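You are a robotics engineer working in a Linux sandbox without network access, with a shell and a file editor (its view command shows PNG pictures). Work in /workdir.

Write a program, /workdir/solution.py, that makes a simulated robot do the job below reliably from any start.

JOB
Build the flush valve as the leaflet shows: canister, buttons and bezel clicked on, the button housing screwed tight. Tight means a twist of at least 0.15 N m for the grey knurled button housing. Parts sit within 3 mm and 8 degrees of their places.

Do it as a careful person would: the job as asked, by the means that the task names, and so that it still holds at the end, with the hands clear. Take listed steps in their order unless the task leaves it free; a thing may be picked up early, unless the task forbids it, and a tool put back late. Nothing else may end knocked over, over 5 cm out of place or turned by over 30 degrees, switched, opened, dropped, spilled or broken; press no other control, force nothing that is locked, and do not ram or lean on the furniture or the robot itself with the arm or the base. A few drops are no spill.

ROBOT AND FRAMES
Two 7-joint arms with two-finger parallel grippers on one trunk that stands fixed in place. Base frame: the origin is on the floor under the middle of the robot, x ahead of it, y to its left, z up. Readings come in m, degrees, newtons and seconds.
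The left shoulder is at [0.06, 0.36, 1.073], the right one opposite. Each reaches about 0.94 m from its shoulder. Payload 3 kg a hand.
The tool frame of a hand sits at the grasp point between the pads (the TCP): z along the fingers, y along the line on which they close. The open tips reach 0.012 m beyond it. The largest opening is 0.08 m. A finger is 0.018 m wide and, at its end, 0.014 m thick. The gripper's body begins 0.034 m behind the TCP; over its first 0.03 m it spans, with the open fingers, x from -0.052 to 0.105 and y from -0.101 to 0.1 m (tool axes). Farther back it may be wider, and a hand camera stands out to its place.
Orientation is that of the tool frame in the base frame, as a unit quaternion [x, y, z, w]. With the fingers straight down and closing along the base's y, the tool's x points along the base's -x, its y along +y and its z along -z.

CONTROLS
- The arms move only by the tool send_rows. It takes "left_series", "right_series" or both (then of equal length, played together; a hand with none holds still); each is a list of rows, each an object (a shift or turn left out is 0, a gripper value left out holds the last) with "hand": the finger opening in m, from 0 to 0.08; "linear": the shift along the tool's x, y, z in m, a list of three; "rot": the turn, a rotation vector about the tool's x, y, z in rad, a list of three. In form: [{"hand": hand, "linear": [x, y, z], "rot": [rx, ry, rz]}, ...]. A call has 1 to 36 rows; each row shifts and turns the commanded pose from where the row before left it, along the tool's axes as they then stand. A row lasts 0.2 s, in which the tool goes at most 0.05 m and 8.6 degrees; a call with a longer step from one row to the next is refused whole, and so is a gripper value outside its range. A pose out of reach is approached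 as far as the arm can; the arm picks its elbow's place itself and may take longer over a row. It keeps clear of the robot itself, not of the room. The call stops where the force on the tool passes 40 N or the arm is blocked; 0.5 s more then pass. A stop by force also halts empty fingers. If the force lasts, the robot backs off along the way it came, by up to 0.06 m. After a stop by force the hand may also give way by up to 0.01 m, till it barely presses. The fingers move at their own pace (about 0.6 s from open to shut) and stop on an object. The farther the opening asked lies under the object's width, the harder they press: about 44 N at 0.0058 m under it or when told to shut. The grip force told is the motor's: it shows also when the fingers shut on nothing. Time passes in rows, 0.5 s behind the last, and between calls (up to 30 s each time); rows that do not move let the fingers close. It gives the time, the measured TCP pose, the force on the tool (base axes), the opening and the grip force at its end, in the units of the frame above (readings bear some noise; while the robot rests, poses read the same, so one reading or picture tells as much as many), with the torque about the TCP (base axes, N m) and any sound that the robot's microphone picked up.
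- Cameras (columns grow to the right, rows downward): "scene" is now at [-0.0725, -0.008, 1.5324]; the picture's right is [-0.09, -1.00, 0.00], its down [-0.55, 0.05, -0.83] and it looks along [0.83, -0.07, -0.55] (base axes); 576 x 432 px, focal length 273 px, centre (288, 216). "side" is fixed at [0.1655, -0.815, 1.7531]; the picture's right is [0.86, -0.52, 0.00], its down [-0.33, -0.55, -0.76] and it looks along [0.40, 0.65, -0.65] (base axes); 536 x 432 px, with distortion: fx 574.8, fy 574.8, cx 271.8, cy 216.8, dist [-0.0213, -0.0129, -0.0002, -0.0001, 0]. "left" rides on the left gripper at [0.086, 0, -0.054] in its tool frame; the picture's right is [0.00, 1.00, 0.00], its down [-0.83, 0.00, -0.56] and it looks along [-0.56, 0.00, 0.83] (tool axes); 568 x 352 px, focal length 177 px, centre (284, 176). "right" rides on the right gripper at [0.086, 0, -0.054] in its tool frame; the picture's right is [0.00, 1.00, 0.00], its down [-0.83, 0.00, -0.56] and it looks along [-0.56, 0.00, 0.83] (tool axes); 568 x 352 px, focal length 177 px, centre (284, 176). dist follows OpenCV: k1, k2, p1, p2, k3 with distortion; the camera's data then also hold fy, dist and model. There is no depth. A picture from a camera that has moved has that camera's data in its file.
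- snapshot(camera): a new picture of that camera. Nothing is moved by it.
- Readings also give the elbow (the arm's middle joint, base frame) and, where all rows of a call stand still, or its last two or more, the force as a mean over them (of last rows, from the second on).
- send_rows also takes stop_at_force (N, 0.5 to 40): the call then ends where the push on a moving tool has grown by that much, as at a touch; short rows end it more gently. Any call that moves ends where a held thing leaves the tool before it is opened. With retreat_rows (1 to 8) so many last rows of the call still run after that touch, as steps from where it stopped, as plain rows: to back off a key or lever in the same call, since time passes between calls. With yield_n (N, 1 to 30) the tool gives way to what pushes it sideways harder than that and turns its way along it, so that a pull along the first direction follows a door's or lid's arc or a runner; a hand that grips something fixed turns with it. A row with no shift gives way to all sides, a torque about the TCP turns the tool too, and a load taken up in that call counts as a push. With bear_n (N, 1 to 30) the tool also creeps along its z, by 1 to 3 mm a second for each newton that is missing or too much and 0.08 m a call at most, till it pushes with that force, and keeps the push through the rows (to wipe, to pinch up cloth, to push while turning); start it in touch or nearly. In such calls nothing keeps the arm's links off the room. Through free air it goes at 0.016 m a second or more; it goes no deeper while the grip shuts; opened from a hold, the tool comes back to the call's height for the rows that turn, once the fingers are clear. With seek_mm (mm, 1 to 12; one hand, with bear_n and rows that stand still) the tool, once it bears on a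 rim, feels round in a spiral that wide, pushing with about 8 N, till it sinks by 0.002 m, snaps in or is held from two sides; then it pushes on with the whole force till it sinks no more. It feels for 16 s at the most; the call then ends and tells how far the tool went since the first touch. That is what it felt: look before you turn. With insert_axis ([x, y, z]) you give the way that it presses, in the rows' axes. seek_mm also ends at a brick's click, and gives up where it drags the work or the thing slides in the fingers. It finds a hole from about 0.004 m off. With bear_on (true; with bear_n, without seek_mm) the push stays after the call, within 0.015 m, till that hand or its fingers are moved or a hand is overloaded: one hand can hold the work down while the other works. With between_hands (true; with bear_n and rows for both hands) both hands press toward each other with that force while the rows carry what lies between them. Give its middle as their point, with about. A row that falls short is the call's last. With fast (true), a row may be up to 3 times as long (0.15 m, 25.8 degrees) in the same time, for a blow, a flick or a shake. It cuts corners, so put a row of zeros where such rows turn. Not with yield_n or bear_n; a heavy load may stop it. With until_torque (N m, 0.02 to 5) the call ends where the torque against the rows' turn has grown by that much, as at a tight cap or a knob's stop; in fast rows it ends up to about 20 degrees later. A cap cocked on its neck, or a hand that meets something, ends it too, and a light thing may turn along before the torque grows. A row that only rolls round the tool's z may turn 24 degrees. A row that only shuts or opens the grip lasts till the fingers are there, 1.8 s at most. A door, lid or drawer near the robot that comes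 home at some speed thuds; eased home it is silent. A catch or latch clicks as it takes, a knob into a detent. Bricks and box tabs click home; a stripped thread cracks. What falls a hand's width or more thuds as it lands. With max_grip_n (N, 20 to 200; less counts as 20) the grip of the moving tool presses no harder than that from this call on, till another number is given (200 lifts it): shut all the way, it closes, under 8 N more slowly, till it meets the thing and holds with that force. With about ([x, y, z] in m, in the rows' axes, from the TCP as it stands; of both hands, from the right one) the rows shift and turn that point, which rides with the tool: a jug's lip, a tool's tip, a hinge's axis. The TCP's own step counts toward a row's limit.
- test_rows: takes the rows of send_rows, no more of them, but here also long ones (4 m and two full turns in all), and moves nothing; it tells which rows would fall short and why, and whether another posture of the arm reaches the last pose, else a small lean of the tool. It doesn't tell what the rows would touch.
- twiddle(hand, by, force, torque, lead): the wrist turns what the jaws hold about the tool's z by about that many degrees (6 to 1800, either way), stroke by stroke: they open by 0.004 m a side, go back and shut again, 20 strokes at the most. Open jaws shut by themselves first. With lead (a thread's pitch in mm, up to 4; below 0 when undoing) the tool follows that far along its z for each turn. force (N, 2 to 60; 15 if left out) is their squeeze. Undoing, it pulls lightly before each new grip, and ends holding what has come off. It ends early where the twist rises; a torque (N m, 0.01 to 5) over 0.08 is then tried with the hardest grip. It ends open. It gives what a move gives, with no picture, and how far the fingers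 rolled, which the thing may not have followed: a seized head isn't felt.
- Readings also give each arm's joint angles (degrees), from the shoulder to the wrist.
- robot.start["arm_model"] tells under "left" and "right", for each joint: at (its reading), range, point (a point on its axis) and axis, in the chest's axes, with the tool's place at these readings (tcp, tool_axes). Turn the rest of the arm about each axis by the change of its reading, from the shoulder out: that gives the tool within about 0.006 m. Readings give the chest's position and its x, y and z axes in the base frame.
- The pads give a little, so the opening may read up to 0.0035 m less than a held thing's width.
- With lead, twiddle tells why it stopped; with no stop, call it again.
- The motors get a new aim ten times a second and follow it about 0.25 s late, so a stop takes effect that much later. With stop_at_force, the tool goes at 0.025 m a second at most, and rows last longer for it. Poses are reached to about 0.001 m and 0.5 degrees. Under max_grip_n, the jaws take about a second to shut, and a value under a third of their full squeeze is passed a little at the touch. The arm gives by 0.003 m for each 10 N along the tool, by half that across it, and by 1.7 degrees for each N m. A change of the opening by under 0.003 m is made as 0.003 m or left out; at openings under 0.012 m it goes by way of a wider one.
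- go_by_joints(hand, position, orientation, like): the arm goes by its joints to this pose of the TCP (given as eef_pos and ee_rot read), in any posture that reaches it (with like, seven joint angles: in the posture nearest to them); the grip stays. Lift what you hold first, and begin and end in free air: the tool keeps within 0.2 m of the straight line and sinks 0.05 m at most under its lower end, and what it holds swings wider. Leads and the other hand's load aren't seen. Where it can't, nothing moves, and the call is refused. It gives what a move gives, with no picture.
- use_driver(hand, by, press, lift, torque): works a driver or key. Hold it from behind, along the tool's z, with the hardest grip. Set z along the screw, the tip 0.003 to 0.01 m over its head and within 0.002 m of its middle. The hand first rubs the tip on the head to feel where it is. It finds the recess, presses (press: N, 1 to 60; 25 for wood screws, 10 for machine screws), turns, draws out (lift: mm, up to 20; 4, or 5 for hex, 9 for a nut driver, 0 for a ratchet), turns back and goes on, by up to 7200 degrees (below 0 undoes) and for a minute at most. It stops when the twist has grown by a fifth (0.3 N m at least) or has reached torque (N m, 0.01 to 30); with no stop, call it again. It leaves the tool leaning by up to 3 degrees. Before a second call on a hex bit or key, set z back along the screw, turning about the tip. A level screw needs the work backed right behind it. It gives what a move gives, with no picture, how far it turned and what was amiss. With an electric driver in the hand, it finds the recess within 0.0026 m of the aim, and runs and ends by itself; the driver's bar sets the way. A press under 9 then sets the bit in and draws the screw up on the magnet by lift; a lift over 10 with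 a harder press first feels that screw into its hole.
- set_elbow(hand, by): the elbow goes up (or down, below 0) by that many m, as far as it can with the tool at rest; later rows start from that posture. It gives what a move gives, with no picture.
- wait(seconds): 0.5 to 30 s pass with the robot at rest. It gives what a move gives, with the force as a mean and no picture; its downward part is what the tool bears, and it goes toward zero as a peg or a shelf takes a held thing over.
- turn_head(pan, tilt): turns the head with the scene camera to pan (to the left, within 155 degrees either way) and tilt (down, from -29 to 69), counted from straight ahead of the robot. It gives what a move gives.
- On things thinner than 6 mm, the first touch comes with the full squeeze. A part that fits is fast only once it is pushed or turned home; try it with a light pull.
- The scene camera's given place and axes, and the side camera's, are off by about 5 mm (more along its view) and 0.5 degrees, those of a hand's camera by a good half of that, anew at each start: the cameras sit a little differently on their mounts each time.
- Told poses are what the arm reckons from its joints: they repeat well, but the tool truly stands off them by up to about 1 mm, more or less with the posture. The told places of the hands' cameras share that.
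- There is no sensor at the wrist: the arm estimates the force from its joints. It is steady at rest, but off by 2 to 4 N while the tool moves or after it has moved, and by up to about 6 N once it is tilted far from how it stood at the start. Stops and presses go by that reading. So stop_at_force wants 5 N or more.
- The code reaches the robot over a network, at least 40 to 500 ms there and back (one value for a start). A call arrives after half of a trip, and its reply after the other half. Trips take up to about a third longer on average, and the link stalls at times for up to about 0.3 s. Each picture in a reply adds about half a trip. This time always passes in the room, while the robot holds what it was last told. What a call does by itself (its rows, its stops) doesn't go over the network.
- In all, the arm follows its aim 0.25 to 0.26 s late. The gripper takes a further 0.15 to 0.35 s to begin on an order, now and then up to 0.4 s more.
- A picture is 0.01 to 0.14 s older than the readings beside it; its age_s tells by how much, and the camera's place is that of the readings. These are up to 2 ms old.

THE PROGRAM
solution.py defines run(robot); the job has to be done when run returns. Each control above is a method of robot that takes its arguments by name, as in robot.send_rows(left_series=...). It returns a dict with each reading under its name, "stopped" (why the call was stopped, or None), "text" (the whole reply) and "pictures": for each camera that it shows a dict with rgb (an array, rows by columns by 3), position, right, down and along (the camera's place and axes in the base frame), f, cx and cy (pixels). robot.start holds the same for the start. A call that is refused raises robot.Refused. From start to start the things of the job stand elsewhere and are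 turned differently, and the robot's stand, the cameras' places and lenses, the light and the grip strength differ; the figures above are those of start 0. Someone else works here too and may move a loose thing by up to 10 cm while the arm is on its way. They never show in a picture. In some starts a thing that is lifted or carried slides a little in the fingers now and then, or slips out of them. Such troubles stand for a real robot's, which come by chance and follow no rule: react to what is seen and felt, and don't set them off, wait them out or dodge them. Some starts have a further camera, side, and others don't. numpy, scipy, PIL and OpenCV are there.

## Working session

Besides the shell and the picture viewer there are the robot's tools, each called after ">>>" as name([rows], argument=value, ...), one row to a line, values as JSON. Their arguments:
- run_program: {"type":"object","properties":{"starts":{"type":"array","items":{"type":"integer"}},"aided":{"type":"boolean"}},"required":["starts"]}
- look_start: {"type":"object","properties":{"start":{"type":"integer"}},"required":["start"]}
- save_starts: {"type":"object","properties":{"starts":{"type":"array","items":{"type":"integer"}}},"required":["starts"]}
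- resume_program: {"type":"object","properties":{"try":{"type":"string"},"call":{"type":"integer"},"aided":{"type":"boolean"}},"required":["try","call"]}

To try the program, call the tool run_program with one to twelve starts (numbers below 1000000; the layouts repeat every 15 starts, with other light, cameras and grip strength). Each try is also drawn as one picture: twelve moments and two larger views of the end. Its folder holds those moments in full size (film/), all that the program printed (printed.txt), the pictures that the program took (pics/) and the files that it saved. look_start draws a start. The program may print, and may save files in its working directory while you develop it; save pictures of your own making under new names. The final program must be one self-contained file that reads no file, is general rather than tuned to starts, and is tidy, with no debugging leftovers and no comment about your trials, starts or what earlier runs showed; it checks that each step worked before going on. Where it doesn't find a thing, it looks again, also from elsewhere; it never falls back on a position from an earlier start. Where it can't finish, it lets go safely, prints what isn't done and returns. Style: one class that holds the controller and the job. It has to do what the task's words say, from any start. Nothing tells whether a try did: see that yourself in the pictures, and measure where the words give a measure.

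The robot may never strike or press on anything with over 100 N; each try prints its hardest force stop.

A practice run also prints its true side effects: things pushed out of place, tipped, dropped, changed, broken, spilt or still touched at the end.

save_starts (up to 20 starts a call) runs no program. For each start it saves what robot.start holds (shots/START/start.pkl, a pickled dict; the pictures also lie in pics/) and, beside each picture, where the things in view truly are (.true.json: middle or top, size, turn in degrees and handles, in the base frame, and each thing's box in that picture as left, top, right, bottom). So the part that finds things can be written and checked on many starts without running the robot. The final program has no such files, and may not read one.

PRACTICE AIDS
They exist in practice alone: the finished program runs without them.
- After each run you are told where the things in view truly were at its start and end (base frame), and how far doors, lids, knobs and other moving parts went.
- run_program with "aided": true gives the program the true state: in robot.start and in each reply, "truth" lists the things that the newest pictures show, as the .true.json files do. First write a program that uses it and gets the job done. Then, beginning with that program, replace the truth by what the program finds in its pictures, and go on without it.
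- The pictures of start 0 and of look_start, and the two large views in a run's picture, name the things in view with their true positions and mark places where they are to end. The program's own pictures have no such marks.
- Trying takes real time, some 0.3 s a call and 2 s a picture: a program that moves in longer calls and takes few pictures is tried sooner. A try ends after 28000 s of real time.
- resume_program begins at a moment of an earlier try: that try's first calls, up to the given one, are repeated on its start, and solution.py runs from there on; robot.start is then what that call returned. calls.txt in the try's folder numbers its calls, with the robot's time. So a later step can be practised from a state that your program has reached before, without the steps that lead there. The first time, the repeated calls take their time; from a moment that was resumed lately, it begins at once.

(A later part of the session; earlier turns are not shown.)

```bash
cd /workdir && ls && ls src runs && cat mk.sh && cat src/a_head.py
```

```text
__pycache__
base.py
e1.py
e2.py
e3.py
e4.py
kin.py
lay.py
m1.py
m2.py
meas.py
mk.sh
mont.py
o1.py
o2.py
off.py
pics
runs
shots
solution.py
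src
start0
val5.pkl
runs:
002_start6
003_start3
004_start1
005_start4
006_start16
006_start27
006_start41
006_start7
007_start13
008_start13
009_start13
010_start13
011_start13
012_start13
013_start13
014_start13
015_start13

src:
a_head.py
b_robot.py
c_job.py
dev.py
x1.py
x2.py
x3.py
#!/bin/bash
# mk.sh xfile [state.pkl]
cd /workdir/src; cat [a-c]_*.py dev.py > ../solution.py
if [ -n "$2" ]; then echo "BLOB='$(base64 -w0 /workdir/$2)'" >> ../solution.py; fi
cat $1.py >> ../solution.py; python -m py_compile ../solution.py
"""Builds the dual flush valve of the leaflet with two arms and their hand cameras."""
from collections import namedtuple
from itertools import product
from types import SimpleNamespace

import cv2
import numpy as np
from scipy.spatial.transform import Rotation

MM = 0.001
TABLE = 0.74
UP = np.array([0.0, 0.0, 1.0])
HANDS = ('left', 'right')

# The robot. SENSE is the sign of the last joint's turn when the hand turns left.
SHOULDER = {'left': np.array([0.06, 0.36, 1.073]), 'right': np.array([0.06, -0.36, 1.073])}
SENSE = {'left': 1, 'right': -1}
ARM_SPAN, WRIST_BACK, WRIST_SIDE = 0.719, 0.207, 0.088
FINGERS_DOWN = np.diag([-1.0, 1.0, -1.0])
CAMERA_PLACE = np.array([0.086, 0.0, -0.054])
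CAMERA_AXES = Rotation.from_matrix([[0, -0.8274, -0.5616], [1, 0, 0], [0, -0.5616, 0.8274]]).as_matrix()

# Parts as upright cylinders in mm: x, y, radius (below 0: a bore), foot, top, and the edges
# that show well in a picture (t: top rim, b: bottom rim, s: the two sides).
SHAPES = {
    'seat': [(0, 0, 46.3, 0, 11, 't'), (0, 0, 31, 11, 35, 'ts'), (0, 0, 6.5, 35, 84, 's'),
             (0, 0, 6.0, 84, 84.6, 't'), (58, 0, 18.9, 0, 50, 'ts'), (58, 0, -15.2, 20, 50, 't')],
    'washer': [(0, 0, 23, 0, 6, 'tb'), (0, 0, -7.3, 0, 6, '')],
    'tube': [(0, 0, 23.3, 0, 3.5, 'tb'), (0, 0, 11.3, 3.5, 104, 'ts'), (0, 0, -7.3, 0, 104, '')],
    'float': [(0, 0, 22.4, 0, 32, 'tsb'), (0, 0, -12.7, 0, 32, 't')],
    'ring': [(0, 0, 18.6, 0, 10, 't'), (0, 0, -13.3, 0, 10, 't')],
    'canister': [(0, 0, 28.8, 0, 85, 'tsb'), (0, 0, 16.5, 85, 112, 'ts'), (0, 0, -12.3, 0, 112, 't')],
    'pipe': [(0, 0, 15, 0, 125, 'tsb'), (0, 0, -11.5, 0, 125, 't')],
    'brace': [(-29, 0, 22.5, 0, 10, 't'), (29, 0, 22.5, 0, 10, 't'), (-15, 0, 22.5, 0, 10, ''),
              (0, 0, 22.5, 0, 10, ''), (15, 0, 22.5, 0, 10, ''), (-29, 0, -17, 0, 10, 't'),
              (29, 0, -17, 0, 10, 't')],
    'housing': [(0, 0, 27.3, 0, 22, 'sb'), (0, 0, 24, 22, 40, 'ts'), (-9.5, 0, -6.8, 25, 40, 't'),
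                (13.5, 0, -5.3, 25, 40, 't')],
    'green rod': [(0, 0, 4.7, 0, 30, 'ts')],
    'blue rod': [(0, 0, 6.2, 0, 30, 'ts')],
    'small button': [(0, 0, 8.2, 0, 17, 't'), (0, 0, 2.8, 17, 18, 't')],
    'large button': [(0, 0, 11.9, 0, 17, 't'), (0, 0, 4.3, 17, 18, 't')],
    'bezel': [(0, 0, 27.2, 0, 33, 't'), (-9.5, 0, -12.1, 0, 33, 't'), (13.5, 0, -8.7, 0, 33, 't')],
    'board': [(x, 0, 30, 0, 8, '') for x in range(-75, 76, 25)]
             + [(-70, 0, 6, 8, 28, ''), (-15, 0, 10, 8, 18, ''), (25, 0, 8, 8, 18, ''), (70, 0, 11, 8, 35, '')],
}
CYLINDERS = {name: np.array([c[:5] for c in shape], float) * MM for name, shape in SHAPES.items()}

# The steps of the leaflet, in mm, N and degrees. mate: the part that takes it; place: its foot on that
# part; entry: how far above that place it first meets something; width, grip: the pads' distance and
# least height on it; floor: how far the fingertips may go down; push: the force for threading it on;
# click: the force that clicks it home; symmetry: the turn after which it fits again (0: any).
Step = namedtuple('Step', 'mate place entry width grip floor push click symmetry')
STEPS = {
    'seat': Step(None, (0, 0, 0), 0, 13, 74, 36, 8, 0, 360),
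    'washer': Step('seat', (0, 0, 36), 49, 46, 5, -10, 6, 0, 0),
    'tube': Step('seat', (0, 0, 42), 43, 22.6, 92, 0, 10, 0, 0),
    'float': Step('tube', (0, 0, 4), 100, 44.8, 25, 0, 8, 0, 0),
    'ring': Step('tube', (0, 0, 36), 68, 37.2, 0, 0, 7, 0, 0),
    'canister': Step('tube', (0, 0, -6), 110, 33, 102, 85, 12, 28, 0),
    'pipe': Step('seat', (58, 0, 22), 28, 30, 114, 0, 12, 0, 0),
    'brace': Step('canister', (29, 0, 85), 27, 45, 0, 0, 8, 0, 180),
    'housing': Step('canister', (0, 0, 101), 11, 48, 0, 21, 10, 0, 360),
    'green rod': Step('housing', (13.5, 0, 24), 16, 9.5, 29, 0, 8, 0, 0),
    'blue rod': Step('housing', (-9.5, 0, 24), 16, 12.5, 29, 0, 8, 0, 0),
    'small button': Step('housing', (13.5, 0, 45), 9, 16.5, 0, 0, 11, 14, 0),
    'large button': Step('housing', (-9.5, 0, 45), 9, 24, 0, 0, 11, 14, 0),
    'bezel': Step('housing', (0, 0, 24.5), 38.5, 54.5, 24, 0, 9, 18, 360),
}
PLAY = 0.012
THREAD_TURN, TIGHT = 750, 0.40
NUDGES = [r * MM * np.array([np.cos(a), np.sin(a), 0]) for r, count in ((0, 1), (0.7, 4), (1.4, 6))
          for a in np.arange(count) * 2 * np.pi / count + r]


def pose(p, R=None):
    """The 4 x 4 matrix of a place and a turn."""
    T = np.eye(4)
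    T[:3, 3] = p
    if R is not None:
        T[:3, :3] = R
    return T


def apply(T, points):
    return np.asarray(points) @ T[:3, :3].T + T[:3, 3]


def invert(T):
    return pose(-T[:3, :3].T @ T[:3, 3], T[:3, :3].T)


def shifted(T, by):
    return pose(T[:3, 3] + by, T[:3, :3])


def turn(rotvec):
    return Rotation.from_rotvec(rotvec).as_matrix()


def yawed(degrees):
    return turn(UP * np.radians(degrees))


def yaw_of(T):
    return np.degrees(np.arctan2(T[1, 0], T[0, 0]))


def tilt_of(T):
    return np.degrees(np.arccos(np.clip(T[2, 2], -1, 1)))


def wrap(degrees, period=360):
    return (degrees + period / 2) % period - period / 2


def hand_axes(heading, pitch=0.0):
    """Fingers down, the camera looking along the heading, the tips leaning that way by pitch."""
    return yawed(heading) @ turn([0, -np.radians(pitch), 0]) @ FINGERS_DOWN


def bearing(hand, p):
    return np.degrees(np.arctan2(p[1] - SHOULDER[hand][1], p[0] - SHOULDER[hand][0]))


def wrist_roll(hand, T):
    """About what the last joint reads at this tool pose."""
    heading = np.degrees(np.arctan2(-T[0, 1], T[1, 1]))
    return wrap(SENSE[hand] * (heading - bearing(hand, T[:3, 3])) + 45) - 45


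def heading_of(hand, T):
    """The hand's heading, counted the way round that the last joint permits."""
    return bearing(hand, T[:3, 3]) + SENSE[hand] * wrist_roll(hand, T)


def spare_reach(hand, T):
    """How much the arm could still stretch at this tool pose."""
    d = (SHOULDER[hand] - T[:3, 3]) @ T[:3, :3] + [0, 0, WRIST_BACK]
    return ARM_SPAN - np.hypot(d[2], np.hypot(d[0], d[1]) - WRIST_SIDE)


def grid(xs, ys, zs):
    return np.stack(np.meshgrid(xs, ys, zs), -1).reshape(-1, 3)


def gripper_points(opening):
    """Points on the fingers, the body and the camera, in the tool frame."""
    finger = np.vstack([grid([-9, -3, 3, 9], [0, 7, 14], [12, 3, -6]),
                        grid([-10.5, 0, 10.5], [2, 11, 20], [-15]),
                        grid([-10.5, 0, 10.5], [2, 14, 26], [-26])]) * MM + [0, opening / 2, 0]
    body = np.vstack([grid(np.linspace(-52, 36, 9), np.linspace(-101, 101, 19), [-34]),
                      grid([-52, 36], np.linspace(-101, 101, 11), [-55, -80, -105]),
                      grid(np.linspace(47, 105, 6), np.linspace(-30, 30, 6), [-34]),
                      grid([105], np.linspace(-30, 30, 5), [-50, -65, -80]),
                      grid([-60, 60], [-45, 0, 45], [-130, -170, -210])]) * MM
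    return np.vstack([finger, finger * [1, -1, 1], body])


def inside_gripper(points, opening):
    x, y, z = np.abs(points[..., 0]), np.abs(points[..., 1]) - opening / 2, points[..., 2]
    finger = (x < 0.0115) & (z < 0.0135) & (y > -0.002) & (y < 0.016 + 0.3 * (0.012 - z))
    return finger | ((z < -0.032) & (x < 0.03))


def inside_part(name, points):
    """Which points, given in the part's frame, lie in its material."""
    solid = np.zeros(points.shape[:-1], bool)
    for x, y, r, foot, top in CYLINDERS[name]:
        within = (points[..., 0] - x) ** 2 + (points[..., 1] - y) ** 2 < (r - 0.15 * MM) ** 2
        slack = 0.05 * MM if r < 0 else -0.05 * MM
        within &= (points[..., 2] > foot - abs(slack)) & (points[..., 2] < top + slack)
        solid = solid | within if r > 0 else solid & ~within
    return solid


def height_of(name):
    return CYLINDERS[name][:, 4].max()


def radius_of(name):
    c = CYLINDERS[name]
    return (np.hypot(c[:, 0], c[:, 1]) + c[:, 2]).max()


def hull_points(name):
    """Points on the rims of a part, in its frame."""
    a = np.radians(np.arange(0, 360, 30))
    return np.vstack([np.c_[x + r * np.cos(a), y + r * np.sin(a), np.full(12, z)]
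                      for x, y, r, foot, top in CYLINDERS[name] if r > 0 for z in (foot, top)])


def outline(name, eye):
    """Points and tangents of a part's edges as seen from eye, all in the part's frame."""
    points, tangents, outside = [], [], []
    for (x, y, r, foot, top), (*_, edges) in zip(CYLINDERS[name], SHAPES[name]):
        count = int(np.clip(abs(r) / MM * 3.5, 20, 64))
        a = (np.arange(count) + 0.3) * 2 * np.pi / count
        rings = [(a, np.full(count, z), dz) for z, dz, e in ((foot, 1, 'b'), (top, -1, 't')) if e in edges]
        away = np.hypot(eye[0] - x, eye[1] - y)
        if 's' in edges and away > 1.05 * r:
            z = np.linspace(foot, top, int(np.clip((top - foot) / MM / 2, 8, 30)) + 2)[1:-1]
            toward = np.arctan2(eye[1] - y, eye[0] - x)
            rings += [(np.full(len(z), toward + side * np.arccos(r / away)), z, 0) for side in (-1, 1)]
        for a, z, dz in rings:
            radial = np.c_[np.cos(a), np.sin(a), 0 * a]
            points.append(np.c_[x + 0 * z, y + 0 * z, z] + abs(r) * radial)
            tangents.append(np.cross(UP, radial) if dz else np.tile(UP, (len(z), 1)))
            outside.append(points[-1] + (np.sign(r) * radial + dz * UP) * 0.3 * MM)
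    real = ~inside_part(name, np.vstack(outside))
    return np.vstack(points)[real], np.vstack(tangents)[real]


def edge_offsets(image, pixels, normals, window):
    """How far along each normal the best edge within the window lies, and its contrast."""
    s = np.arange(-window - 1, window + 1.01, 0.25)
    along = normals[:, ::-1] * [1, -1]
    profile = 0
    for side in (-1, 0, 1):
        at = (pixels[:, None] + normals[:, None] * s[:, None] + side * along[:, None]).astype(np.float32)
        profile = profile + cv2.remap(image, at[..., 0], at[..., 1], cv2.INTER_CUBIC) / 3
    slope, s = np.linalg.norm(profile[:, 4:] - profile[:, :-4], axis=2), s[2:-2]
    peaks = slope[:, 1:-1] * ((slope[:, 1:-1] >= slope[:, :-2]) & (slope[:, 1:-1] > slope[:, 2:]))
    i = np.arange(len(pixels))
    j = (np.sqrt(peaks) * np.exp(-(s[1:-1] / window) ** 2)).argmax(1) + 1
    a, b, c = slope[i, j - 1], slope[i, j], slope[i, j + 1]
    return s[j] + np.clip(0.125 * (a - c) / np.minimum(a - 2 * b + c, -1e-6), -0.25, 0.25), peaks[i, j - 1]
```

```bash
cd /workdir && cat src/b_robot.py
```

```text
class Trouble(Exception):
    """A step did not work."""


class ValveBuilder:
    def __init__(self, robot):
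        self.robot = robot
        self.reading = dict(robot.start)
        self.sounds = []
        self.aim = {hand: self.read_pose(hand) for hand in HANDS}
        self.offset = {hand: np.zeros(3) for hand in HANDS}
        self.mount = {hand: pose(CAMERA_PLACE, CAMERA_AXES) for hand in HANDS}
        self.held = {hand: None for hand in HANDS}
        self.world = {}
        self.leaflet = None
        self.built = []

    # ------------------------------------------------------------------ moving

    def call(self, control, **arguments):
        reply = getattr(self.robot, control)(**arguments)
        self.reading.update(reply)
        self.sounds += [reply['heard']] if reply.get('heard') else []
        return reply

    def read_pose(self, hand):
        R = Rotation.from_quat(self.reading[hand + '_ee_rot']).as_matrix()
        return pose(self.reading[hand + '_eef_pos'], R)

    def tool(self, hand):
        """The measured tool pose, in the frame that this hand's camera reports in."""
        return shifted(self.read_pose(hand), self.offset[hand])

    def opening(self, hand):
        return self.reading[hand + '_gripper_width']

    def push(self, hand):
        """The upward force on the tool."""
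        return self.reading[hand + '_contact_force'][2]

    def path(self, hand, start, goal, step):
        """Evenly spaced poses from start to goal, the wrist going round the way that it can."""
        first, last = heading_of(hand, start), heading_of(hand, goal)
        lean = yawed(-first) @ start[:3, :3]
        swing = Rotation.from_matrix(yawed(-last) @ goal[:3, :3] @ lean.T).as_rotvec()
        shift = goal[:3, 3] - start[:3, 3]
        angle = np.hypot(last - first, np.degrees(np.linalg.norm(swing)))
        count = int(max(1, np.ceil(np.linalg.norm(shift) / step), np.ceil(angle / 8)))
        return [pose(start[:3, 3] + s * shift, yawed(first + s * (last - first)) @ turn(s * swing) @ lean)
                for s in np.arange(1, count + 1) / count]

    def move(self, hand, *goals, step=0.04, opening=None, rest=1, **options):
        """Takes the tool through the goals on straight lines. Returns why it stopped, or None."""
        poses = [self.aim[hand]]
        for goal in goals:
            poses += self.path(hand, poses[-1], shifted(goal, -self.offset[hand]), step)
            poses += poses[-1:]
        poses = poses[:-1] + poses[-1:] * rest
        rows = []
        for before, after in zip(poses, poses[1:]):
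            change = invert(before) @ after
            rows.append({'linear': change[:3, 3].tolist(),
                         'rot': Rotation.from_matrix(change[:3, :3]).as_rotvec().tolist()})
        if opening is not None:
            rows[0]['hand'] = float(opening)
        for first in range(0, len(rows), 36):
            stopped = self.call('send_rows', **{hand + '_series': rows[first:first + 36]}, **options)['stopped']
            if stopped:
                self.aim[hand] = self.read_pose(hand)
                return stopped
        miss = invert(poses[-1]) @ self.read_pose(hand)
        shift, swing = miss[:3, 3], Rotation.from_matrix(miss[:3, :3]).as_rotvec()
        size = np.linalg.norm(shift) + 0.1 * np.linalg.norm(swing)
        trust = 0.5 if size < 0.0015 else 1.0
        self.aim[hand] = poses[-1] @ pose(trust * shift, turn(trust * swing))
        return 'it fell short' if size > 0.012 else None

    def go(self, hand, *goals, **options):
        """A move through free air."""
        stopped = self.move(hand, *goals, **options)
        if stopped:
            raise Trouble(f'the {hand} arm stopped: {stopped}')

    def aimed(self, hand):
        return shifted(self.aim[hand], self.offset[hand])

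    def set_fingers(self, hand, opening, **options):
        self.call('send_rows', **{hand + '_series': [{'hand': float(np.clip(opening, 0, 0.08))}, {}, {}]}, **options)

    def clearance(self, points, skip=()):
        """The least gap between these points and the known things, each as a column on the table."""
        gap = 1.0
        for name, T in self.world.items():
            if name in skip or np.linalg.norm(points[:, :2] - T[:2, 3], axis=1).min() > 0.15:
                continue
            for x, y, r, foot, top in CYLINDERS[name]:
                if r > 0:
                    ends = apply(T, [[x, y, foot], [x, y, top]])
                    for end in ends[1:] if tilt_of(T) < 10 else np.linspace(*ends, 6) + UP * r:
                        side = np.linalg.norm(points[:, :2] - end[:2], axis=1) - r
                        over = points[:, 2] - end[2]
                        apart = np.hypot(np.maximum(side, 0), np.maximum(over, 0))
                        gap = min(gap, np.where(apart > 0, apart, np.maximum(side, over)).min())
        if self.leaflet is not None:
            q = apply(invert(self.leaflet), points)
            gap = min(gap, np.maximum.reduce([np.abs(q[:, 1]) - 0.21, 0.342 * q[:, 2] - 0.94 * q[:, 0],
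                                              q[:, 2] - 0.265]).min() - 0.004)
        return gap

    def bulk(self, hand, opening=None):
        """Points of the gripper and of what it holds, in the tool frame."""
        points = gripper_points(self.opening(hand) if opening is None else opening)
        held = self.held[hand]
        return np.vstack([points, apply(held.pose, hull_points(held.name))]) if held else points

    def travel(self, hand, goal, opening=None, rest=1):
        """Goes to the goal by way of a height that clears everything between."""
        start = self.aimed(hand)
        points = self.bulk(hand) if opening is None else np.vstack([self.bulk(hand), self.bulk(hand, opening)])

        def free(a, b, margin):
            return all(self.clearance(apply(T, points)) > margin for T in self.path(hand, a, b, 0.015))

        ends = min(self.clearance(apply(T, points)) for T in (start, goal))
        if ends > 0.004 and free(start, goal, min(0.015, ends - 0.001)):
            return self.go(hand, goal, opening=opening, rest=rest)
        for z in np.arange(max(start[2, 3], goal[2, 3]), 1.15, 0.015):
            over = [shifted(T, UP * (z - T[2, 3])) for T in (start, goal)]
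            if free(*over, 0.015):
                return self.go(hand, *over, goal, opening=opening, rest=rest)
        raise Trouble(f'no free way for the {hand} arm')

    def park(self, hand):
        p = SHOULDER[hand] + [0.48, 0.06 * SENSE[hand], -0.08]
        if np.linalg.norm(self.aimed(hand)[:3, 3] - p) > 0.01:
            self.travel(hand, pose(p, hand_axes(bearing(hand, p))), rest=0)

    # ------------------------------------------------------------------ seeing

    def snap(self, hand):
        picture = self.call('snapshot', camera=hand)['pictures'][hand]
        axes = Rotation.from_matrix(np.array([picture[k] for k in ('right', 'down', 'along')]).T).as_matrix()
        tool = pose(picture['position'], axes) @ invert(pose(CAMERA_PLACE, CAMERA_AXES))
        self.offset[hand] += 0.6 * (tool[:3, 3] - self.tool(hand)[:3, 3])
        return SimpleNamespace(hand=hand, tool=tool, f=picture['f'], opening=self.opening(hand),
                               centre=np.array([picture['cx'], picture['cy']]) - 0.5, rgb=picture['rgb'],
                               image=cv2.GaussianBlur(picture['rgb'].astype(np.float32), (0, 0), 0.6))

    def camera(self, view):
        return view.tool @ self.mount[view.hand]

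    def project(self, view, points):
        q = apply(invert(self.camera(view)), points)
        return q[..., :2] / np.maximum(q[..., 2:], 1e-3) * view.f + view.centre

    def in_sight(self, view, points, things):
        """Which points are in the picture with neither the gripper nor one of the things before them."""
        pixels = self.project(view, points)
        seen = np.all((pixels > 4) & (pixels < np.array(view.rgb.shape[1::-1]) - 5), axis=1)
        rays = self.camera(view)[:3, 3] - points
        length = np.linalg.norm(rays, axis=1, keepdims=True)
        steps = np.r_[np.arange(0.7, 8, 0.9), np.arange(8, 40, 2), np.arange(40, 200, 4)] * MM
        trail = points[:, None] + np.minimum(steps / length, 1)[..., None] * rays[:, None]
        for name, T in things.items():
            middle = apply(T, UP * height_of(name) / 2) - points
            along = np.clip((middle * rays).sum(1, keepdims=True) / length ** 2, 0, 1)
            near = seen & (np.linalg.norm(middle - along * rays, axis=1) < radius_of(name) + height_of(name) / 2)
            if near.any():
                seen[near] = ~inside_part(name, apply(invert(T), trail[near])).any(1)
        close = np.arange(0.02, 0.15, 0.002) / length
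        trail = points[:, None] + np.maximum(1 - close, 0)[..., None] * rays[:, None]
        return seen & ~inside_gripper(apply(invert(view.tool), trail), view.opening).any(1)

    def things_in(self, view):
        held = self.held[view.hand]
        return {**self.world, held.name: view.tool @ held.pose} if held else dict(self.world)

    def edges_of(self, view, name, placed):
        """The points and tangents of a placed part's edges that this view shows, in the part's frame."""
        T = placed[name]
        points, tangents = outline(name, apply(invert(T), self.camera(view)[:3, 3]))
        seen = self.in_sight(view, apply(T, points), {**self.things_in(view), **placed})
        return points[seen], tangents[seen]

    def match(self, view, T, edges, window):
        """For each edge point: its place, its miss in pixels, the contrast, and pixels per m of shift."""
        points = apply(T, edges[0])
        pixels = self.project(view, points)
        tangents = self.project(view, apply(T, edges[0] + 1e-4 * edges[1])) - pixels
        normals = tangents[:, ::-1] * [1, -1] / (np.linalg.norm(tangents, axis=1, keepdims=True) + 1e-9)
        miss, contrast = edge_offsets(view.image, pixels, normals, window)
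        camera = self.camera(view)
        depth = (points - camera[:3, 3]) @ camera[:3, 2]
        slope = np.c_[normals * view.f, -(normals * (pixels - view.centre)).sum(1)] / depth[:, None]
        return points, miss, contrast, slope @ camera[:3, :3].T

    @staticmethod
    def weights(miss, contrast, window):
        return np.clip((contrast - 3) / 15, 0, 1) / (1 + (miss / max(0.35, window / 4)) ** 2) ** 2

    def fit(self, things, views, spread, windows=(5, 3, 2, 1.5, 1.5), in_hand=False):
        """Moves the things as one onto their edges in the views; in_hand: poses are in the tool frame.

        spread: how far off they may be along (mm) and about (degrees) the frame's x, y, z.
        Returns their new poses and the share of their edges that were found there."""
        prior = np.diag(1 / (np.array(spread, float) * np.repeat([MM, np.pi / 180], 3) + 1e-7) ** 2)
        frames = [view.tool if in_hand else np.eye(4) for view in views]
        pivot = np.mean([apply(T, UP * height_of(name) / 2) for name, T in things.items()], axis=0)
        motion, moved, edges, found, total = np.zeros(6), things, {}, 0, 0
        for round_, window in enumerate(windows):
            normal, pull, found, total = prior.copy(), -prior @ motion, 0, 0
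            for k, (view, frame) in enumerate(zip(views, frames)):
                placed = {name: frame @ T for name, T in moved.items()}
                for name, T in placed.items():
                    if round_ % 2 == 0:
                        edges[k, name] = self.edges_of(view, name, placed)
                    if len(edges[k, name][0]):
                        points, miss, contrast, slope = self.match(view, T, edges[k, name], window)
                        lever = np.cross(points - apply(frame, pivot + motion[:3]), slope)
                        jacobian = np.c_[slope @ frame[:3, :3], lever @ frame[:3, :3]]
                        weighted = jacobian.T * self.weights(miss, contrast, window)
                        normal, pull = normal + weighted @ jacobian, pull + weighted @ miss
                        found += ((np.abs(miss) < 0.7) & (contrast > 5)).sum()
                        total += len(miss)
            motion += np.linalg.solve(normal, pull)
            change = pose(pivot + motion[:3], turn(motion[3:])) @ pose(-pivot)
            moved = {name: change @ T for name, T in things.items()}
        return moved, found / max(total, 20)

    def calibrate(self, hand, views, names, windows=(4, 3, 2, 1.5, 1.5)):
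        """Refines the camera's mount together with the places of the named parts."""
        count = 6 + 3 * len(names)
        prior = np.diag(1 / np.r_[[5 * MM] * 3, [0.008] * 3, [3 * MM, 3 * MM, 0.05] * len(names)] ** 2)
        for window in windows:
            normal, pull = prior.copy(), np.zeros(count)
            for k, name in enumerate(names):
                T = self.world[name]
                for view in views:
                    edge = self.edges_of(view, name, {name: T})
                    if len(edge[0]):
                        points, miss, contrast, slope = self.match(view, T, edge, window)
                        jacobian = np.zeros((len(miss), count))
                        jacobian[:, :3] = -slope @ view.tool[:3, :3]
                        jacobian[:, 3:6] = -np.cross(points - self.camera(view)[:3, 3], slope) @ view.tool[:3, :3]
                        jacobian[:, 6 + 3 * k:9 + 3 * k] = np.c_[slope[:, :2], np.cross(points - T[:3, 3], slope)[:, 2]]
                        weighted = jacobian.T * self.weights(miss, contrast, window)
                        normal, pull = normal + weighted @ jacobian, pull + weighted @ miss
            change = np.linalg.solve(normal, pull)
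            mount = self.mount[hand]
            self.mount[hand] = pose(mount[:3, 3] + change[:3], turn(change[3:6]) @ mount[:3, :3])
            for name, (dx, dy, angle) in zip(names, change[6:].reshape(-1, 3)):
                T = self.world[name]
                self.world[name] = pose(T[:3, 3] + [dx, dy, 0], turn(UP * angle) @ T[:3, :3])

    def survey_views(self, hand):
        """Pictures of this hand's half of the table: the wrist spun on one spot, then shifted."""
        p = np.array([0.68, 0.19 * SENSE[hand], TABLE + 0.175])
        views = []
        for shift, roll in (((-0.06, 0.08, 0.03), 0), ((0, 0, 0), -180), ((0, 0, 0), -90), ((0, 0, 0), 0),
                            ((0, 0, 0), 90), ((0.07, -0.07, 0.01), 0)):
            q = p + np.array(shift) * [1, SENSE[hand], 1]
            goal = pose(q, hand_axes(bearing(hand, q) + SENSE[hand] * roll))
            self.go(hand, goal, opening=0.08, rest=2)
            views.append(self.snap(hand))
        return views
```

```bash
cd /workdir && cat src/c_job.py
```

```text
    # ------------------------------------------------------------------ planning

    def goal(self, name):
        """Where a part is to go, judging by the part that takes it."""
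        step = STEPS[name]
        mate = self.world[step.mate]
        yaw = yaw_of(mate)
        if step.mate == 'canister':
            along = self.world['pipe'][:3, 3] + self.world['pipe'][:3, 2] * 0.11 - mate[:3, 3]
            yaw = np.degrees(np.arctan2(along[1], along[0])) + THREAD_TURN * (name == 'housing')
        return pose(mate[:3, 3], yawed(yaw)) @ pose(np.array(step.place) * MM)

    def rate(self, hand, T, points, skip, rise, slack=0.0):
        """How good a tool pose is (below 0: no good), and how far within slack it must be raised to be free."""
        roll = wrist_roll(hand, T)
        reach = min(spare_reach(hand, shifted(T, UP * z)) for z in (0, rise)) - 0.01
        points, raised = apply(T, points), 0.0
        if reach < 0 or not -195 < roll < 105 or points[:, 2].min() < TABLE + 0.001:
            return -1.0, 0.0
        while (gap := self.clearance(points + UP * raised, skip) - 0.002) < 0:
            raised += max(-gap, 0.001)
            if raised > slack:
                return -1.0, 0.0
        lean = 180 - tilt_of(T)
        return (3 + min(gap / 0.02, 1) + min(reach / 0.03, 1) - abs(roll) * (1 + lean / 5) / 900
                - lean / 100 - raised / 0.05), raised

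    def plan(self, name, goal, entry):
        """The best hand and tool poses to take a part where it stands and to let go of it at the goal."""
        step, T = STEPS[name], self.world[name]
        points = gripper_points(step.width * MM + PLAY)
        slack = 0 if step.click or name == 'housing' else max(entry - 0.008, 0)
        plans = []
        for hand, pitch in product(HANDS, range(0, 56, 5)):
            tips = 0.012 * np.cos(np.radians(pitch)) + 0.009 * np.sin(np.radians(pitch))
            height = max(step.grip * MM, step.floor * MM + tips + 0.0025)
            here, there = T[:3, 3] + UP * height, goal[:3, 3] + UP * height
            rolls = SENSE[hand] * (np.arange(-190, 101, 10) if pitch == 0 else np.arange(-90, 91, 10))
            headings = yaw_of(T) + np.array([0, 180]) if name == 'brace' else bearing(hand, here) + rolls
            picks = [pose(here, hand_axes(heading, pitch)) for heading in headings]
            picks = sorted(((self.rate(hand, P, points, [name], 0.05)[0], P) for P in picks), key=lambda p: -p[0])
            for first, P in picks if step.symmetry else picks[:1]:
                if first > 0:
                    turns = (yaw_of(goal) - yaw_of(T) + np.arange(0, 360, step.symmetry) if step.symmetry
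                             else bearing(hand, there) + rolls - heading_of(hand, P))
                    for Q in (pose(there, yawed(by) @ P[:3, :3]) for by in turns):
                        second, drop = self.rate(hand, Q, points, [name], entry + 0.02, slack)
                        if second > 0:
                            plans.append(SimpleNamespace(score=first + second, hand=hand, pick=P, place=Q, drop=drop))
        if not plans:
            raise Trouble(f'no arm can take the {name} to its place')
        return max(plans, key=lambda plan: plan.score)

    # ------------------------------------------------------------------ handling

    def look(self, hand, hover, opening=None):
        """Pictures from both sides of the hover pose, where there is room, and then from that pose."""
        views = []
        first = np.sign(hover[:3, 1] @ (self.aimed(hand) - hover)[:3, 3]) or 1
        for side in (first, -first):
            for shift, rise in ((0.045, 0.01), (0.03, 0.01), (0.045, 0.04), (0.03, 0.04)):
                T = shifted(hover, hover[:3, 1] * side * shift + UP * rise)
                if spare_reach(hand, T) > 0.006 and self.clearance(apply(T, self.bulk(hand, opening))) > 0.008:
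                    self.travel(hand, T, opening, rest=2)
                    views.append(self.snap(hand))
                    break
        self.travel(hand, hover, opening, rest=2)
        return views + [self.snap(hand)]

    def settle(self, hand, goal, point):
        """Comes down on the goal, and again until a point that rides with the tool is well over its mark."""
        for attempt in range(4):
            self.go(hand, *[shifted(goal, UP * 0.005)][:attempt], goal, step=0.005, rest=2)
            miss = apply(self.tool(hand), point) - apply(goal, point)
            self.log('   settle', miss * 1000)
            if np.linalg.norm(miss[:2]) < (0.3 + 0.1 * attempt) * MM:
                break

    def measure_loose(self, name, views):
        lean = 1.5 if name in ('pipe', 'green rod', 'blue rod') else 0
        found, share = self.fit({name: self.world[name]}, views, (3, 3, 1, lean, lean, 10))
        if share < 0.25:
            raise Trouble(f'the {name} is not where it was')
        self.world.update(found)

    def measure_valve(self, mate, views):
        """Measures the valve as a whole, and then the part of it that matters now."""
        found, share = self.fit({name: self.world[name] for name in self.built}, views, (3, 3, 1, 0, 0, 4))
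        if share < 0.25:
            raise Trouble('the valve is not where it was')
        self.world.update(found)
        names = self.built[self.built.index(mate):] if mate == 'housing' else [mate]
        self.world.update(self.fit({name: self.world[name] for name in names}, views, (1, 1, 0.5, 0, 0, 3),
                                   windows=(3, 2, 1.5, 1.5))[0])

    def measure_held(self, hand, views):
        held = self.held[hand]
        found, share = self.fit({held.name: held.pose}, views, (0.6, 1, 0.5, 0.5, 0.7, 0.7), in_hand=True)
        held.pose = found[held.name]

    def grasp(self, hand, name, pick):
        """Looks at a part from close by and shuts the fingers on it."""
        width = STEPS[name].width * MM
        grip = invert(self.world[name]) @ pick
        hover = shifted(pick, UP * (height_of(name) - grip[2, 3] + 0.028))
        views = self.look(hand, hover, width + PLAY)
        if name in self.built:
            self.measure_valve(name, views)
        else:
            self.measure_loose(name, views)
        pick = self.world[name] @ grip
        self.go(hand, shifted(pick, UP * (hover[2, 3] - pick[2, 3] - 0.008)), rest=0)
        if self.move(hand, shifted(pick, UP * 0.004), step=0.005, rest=0, stop_at_force=12):
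            raise Trouble(f'the fingers met something on their way down to the {name}')
        self.settle(hand, pick, np.zeros(3))
        self.set_fingers(hand, 0)
        self.log('grip', self.opening(hand) * 1000, self.reading[hand + '_grasp_force'], self.reading[hand + '_contact_force'])
        if abs(self.opening(hand) + 0.001 - width) > 0.003:
            raise Trouble(f'the fingers did not shut on the {name}')
        inside = invert(self.tool(hand)) @ self.world.pop(name)
        inside[1, 3] = -inside[1, :3] @ grip[:3, 3]
        self.held[hand] = SimpleNamespace(name=name, pose=inside)

    def release(self, hand):
        """Opens the fingers and draws them up clear of everything under them."""
        name = self.held[hand].name
        T = self.tool(hand) @ self.held[hand].pose
        self.set_fingers(hand, STEPS[name].width * MM + PLAY)
        self.held[hand], self.world[name] = None, T
        rise = 0.02
        while self.clearance(apply(shifted(self.aimed(hand), UP * rise), self.bulk(hand, 0))) < 0.012:
            rise += 0.005
        self.go(hand, shifted(self.aimed(hand), UP * rise), step=0.015, rest=2)

    def carrying_pose(self, plan, goal, rise):
        """The tool pose that has the held part upright, this far over the goal."""
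        held = self.held[plan.hand]
        yaw, symmetry = yaw_of(plan.place @ held.pose), STEPS[held.name].symmetry
        if symmetry:
            yaw += wrap(yaw_of(goal) - yaw, symmetry)
        return pose(goal[:3, 3] + UP * rise, yawed(yaw)) @ invert(held.pose)

    def level(self, hand, goal):
        """How far the held part's foot is over the goal."""
        return (self.tool(hand) @ self.held[hand].pose)[2, 3] - goal[2, 3]

    def state_of(self, hand, goal):
        T = self.tool(hand) @ self.held[hand].pose
        return (T[:3, 3] - goal[:3, 3]) * 1000, '%.2f' % tilt_of(T), self.reading[hand + '_contact_force'], self.opening(hand) * 1000

    def insert(self, name, plan):
        """Threads the held part on, as far as its place or as the fingers can follow it."""
        hand, step = plan.hand, STEPS[name]
        for _ in range(3):
            views = self.look(hand, self.carrying_pose(plan, self.goal(name), step.entry * MM + 0.012))
            self.measure_valve(step.mate, views)
            self.measure_held(hand, views)
            goal, level = self.goal(name), step.entry * MM
            for nudge in NUDGES:
                line = shifted(goal, nudge)
                self.settle(hand, self.carrying_pose(plan, line, level + 0.0025), self.held[hand].pose[:3, 3])
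                end = plan.drop or -0.003
                stopped = self.move(hand, self.carrying_pose(plan, line, max(level - 0.007, end)),
                                    step=step.push / 6000, stop_at_force=step.push)
                self.log('entry', bool(stopped), *self.state_of(hand, goal))
                if not stopped and level - 0.007 > end:
                    stopped = self.move(hand, self.carrying_pose(plan, line, end), step=0.003, stop_at_force=step.push)
                    self.log('down', bool(stopped), *self.state_of(hand, goal))
                level = self.level(hand, goal)
                if level < plan.drop + 0.003:
                    return
            self.go(hand, self.carrying_pose(plan, goal, step.entry * MM + 0.012), step=0.01)
        raise Trouble(f'the {name} does not go on')

    def click(self, hand, name, force, heard):
        """Presses the held part down, harder each time, until a snap is among the sounds since heard."""
        for force in np.linspace(force, min(force + 14, 35), 3):
            if self.sounds[heard:][-1:] != ['snap']:
                self.move(hand, shifted(self.aimed(hand), -UP * 0.025), step=0.002, stop_at_force=force)
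                self.log('click', force, *self.state_of(hand, self.goal(name)))
        if self.sounds[heard:][-1:] != ['snap']:
            raise Trouble(f'the {name} did not click')

    def twist(self, hand, degrees, press, **options):
        """Turns the held housing clockwise about its axis while pressing on it, and eases off again."""
        count = int(np.ceil(degrees / 8))
        rows = [{'rot': [0, 0, float(np.radians(degrees / count))]}] * count + [{}] * 3
        before = heading_of(hand, self.tool(hand))
        about = (self.held[hand].pose[:3, 3] * [1, 1, 0]).tolist()
        self.call('send_rows', **{hand + '_series': rows}, bear_n=press, about=about, **options)
        self.aim[hand] = shifted(self.read_pose(hand), -UP * self.push(hand) * 0.00055)
        self.log('twist %.0f' % degrees, self.tool(hand)[:3, 3] * 1000, 'roll %.0f' % wrist_roll(hand, self.tool(hand)),
                 self.reading[hand + '_contact_force'], self.reading[hand + '_moment'])
        return before - heading_of(hand, self.tool(hand))

    def unload(self, hand):
        for _ in range(3):
            if self.push(hand) > 4:
                T = self.tool(hand)
                self.aim[hand] = shifted(self.read_pose(hand), -UP * self.push(hand) * 0.00055)
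                self.move(hand, T, rest=2)

    def screw(self, hand):
        """Runs the held housing down its thread, stroke by stroke, until it takes a twist of TIGHT."""
        turned, twists = 0.0, []
        while np.mean(twists[-3:] or [0]) < TIGHT or len(twists) < 3:
            if turned > THREAD_TURN + 400:
                raise Trouble('the housing does not get tight')
            room = 145 + SENSE[hand] * (wrist_roll(hand, self.tool(hand)) + 45)
            if room < 10 or tilt_of(self.tool(hand)) < 178:
                self.unload(hand)
                self.release(hand)
                p = apply(self.world['housing'], UP * 0.0355)
                self.grasp(hand, 'housing', pose(p, hand_axes(bearing(hand, p) + 145 - 45 * SENSE[hand])))
                self.tr('housing', 'canister', 'seat')
            elif turned < THREAD_TURN - 40:
                turned += self.twist(hand, min(room, 100, THREAD_TURN - 35 - turned), 8, until_torque=0.45)
            else:
                turned += self.twist(hand, 2 if max(twists[-2:] or [0]) > 0.22 else 4, 26)
                twists.append(self.reading[hand + '_moment'][2])
        self.log('turned', turned)
        self.unload(hand)

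    def check(self, hand, name):
        """Makes sure by eye that a part has ended in its place."""
        found, share = self.fit({name: self.world[name]}, [self.snap(hand)], (1, 1, 1.5, 0, 0, 3))
        self.tr(name)

    def add(self, name):
        """Does one step of the leaflet."""
        step = STEPS[name]
        plan = self.plan(name, self.goal(name), step.entry * MM)
        hand = plan.hand
        self.log('=====', name, hand, 'pitch %.0f rolls %.0f %.0f drop %.0f' % (180 - tilt_of(plan.pick), wrist_roll(hand, plan.pick), wrist_roll(hand, plan.place), plan.drop * 1000))
        self.park(HANDS[hand == 'left'])
        self.grasp(hand, name, plan.pick)
        self.go(hand, shifted(self.aimed(hand), UP * 0.04), step=0.015)
        heard = len(self.sounds)
        self.insert(name, plan)
        if step.click:
            self.click(hand, name, step.click, heard)
        self.built.append(name)
        if name == 'housing':
            self.screw(hand)
        self.release(hand)
        if name != 'housing':
            self.world[name] = self.goal(name)
        self.check(hand, name)

    def set_down(self, plan, goal):
        hand = plan.hand
        self.travel(hand, self.carrying_pose(plan, goal, 0.005))
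        self.move(hand, self.carrying_pose(plan, goal, -0.003), step=0.002, stop_at_force=7)
        self.release(hand)

    def draw_seat_near(self):
        """Shifts the seat a little if one of the arms would have to stretch over it."""
        def stretch(T):
            return max(np.linalg.norm((T[:3, 3] - SHOULDER[hand])[:2]) for hand in HANDS)

        seat, hull = self.world['seat'], hull_points('seat')
        places = [shifted(seat, by) for by in grid(np.arange(-8, 1), np.arange(-8, 9), [0]) * 0.005
                  if np.linalg.norm(by) <= 0.04]
        places = [T for T in places if self.clearance(apply(T, hull) * [1, 1, 0] + UP * TABLE, ['seat']) > 0.015]
        best = min(places + [seat], key=lambda T: max(stretch(T), 0.755) + 0.1 * np.linalg.norm(T - seat))
        if stretch(seat) > 0.775 and stretch(seat) - stretch(best) > 0.01:
            plan = self.plan('seat', best, 0)
            self.log('===== seat', plan.hand, (best - seat)[:3, 3] * 1000)
            self.grasp(plan.hand, 'seat', plan.pick)
            self.go(plan.hand, shifted(self.aimed(plan.hand), UP * 0.005), step=0.003)
            self.set_down(plan, best)
```

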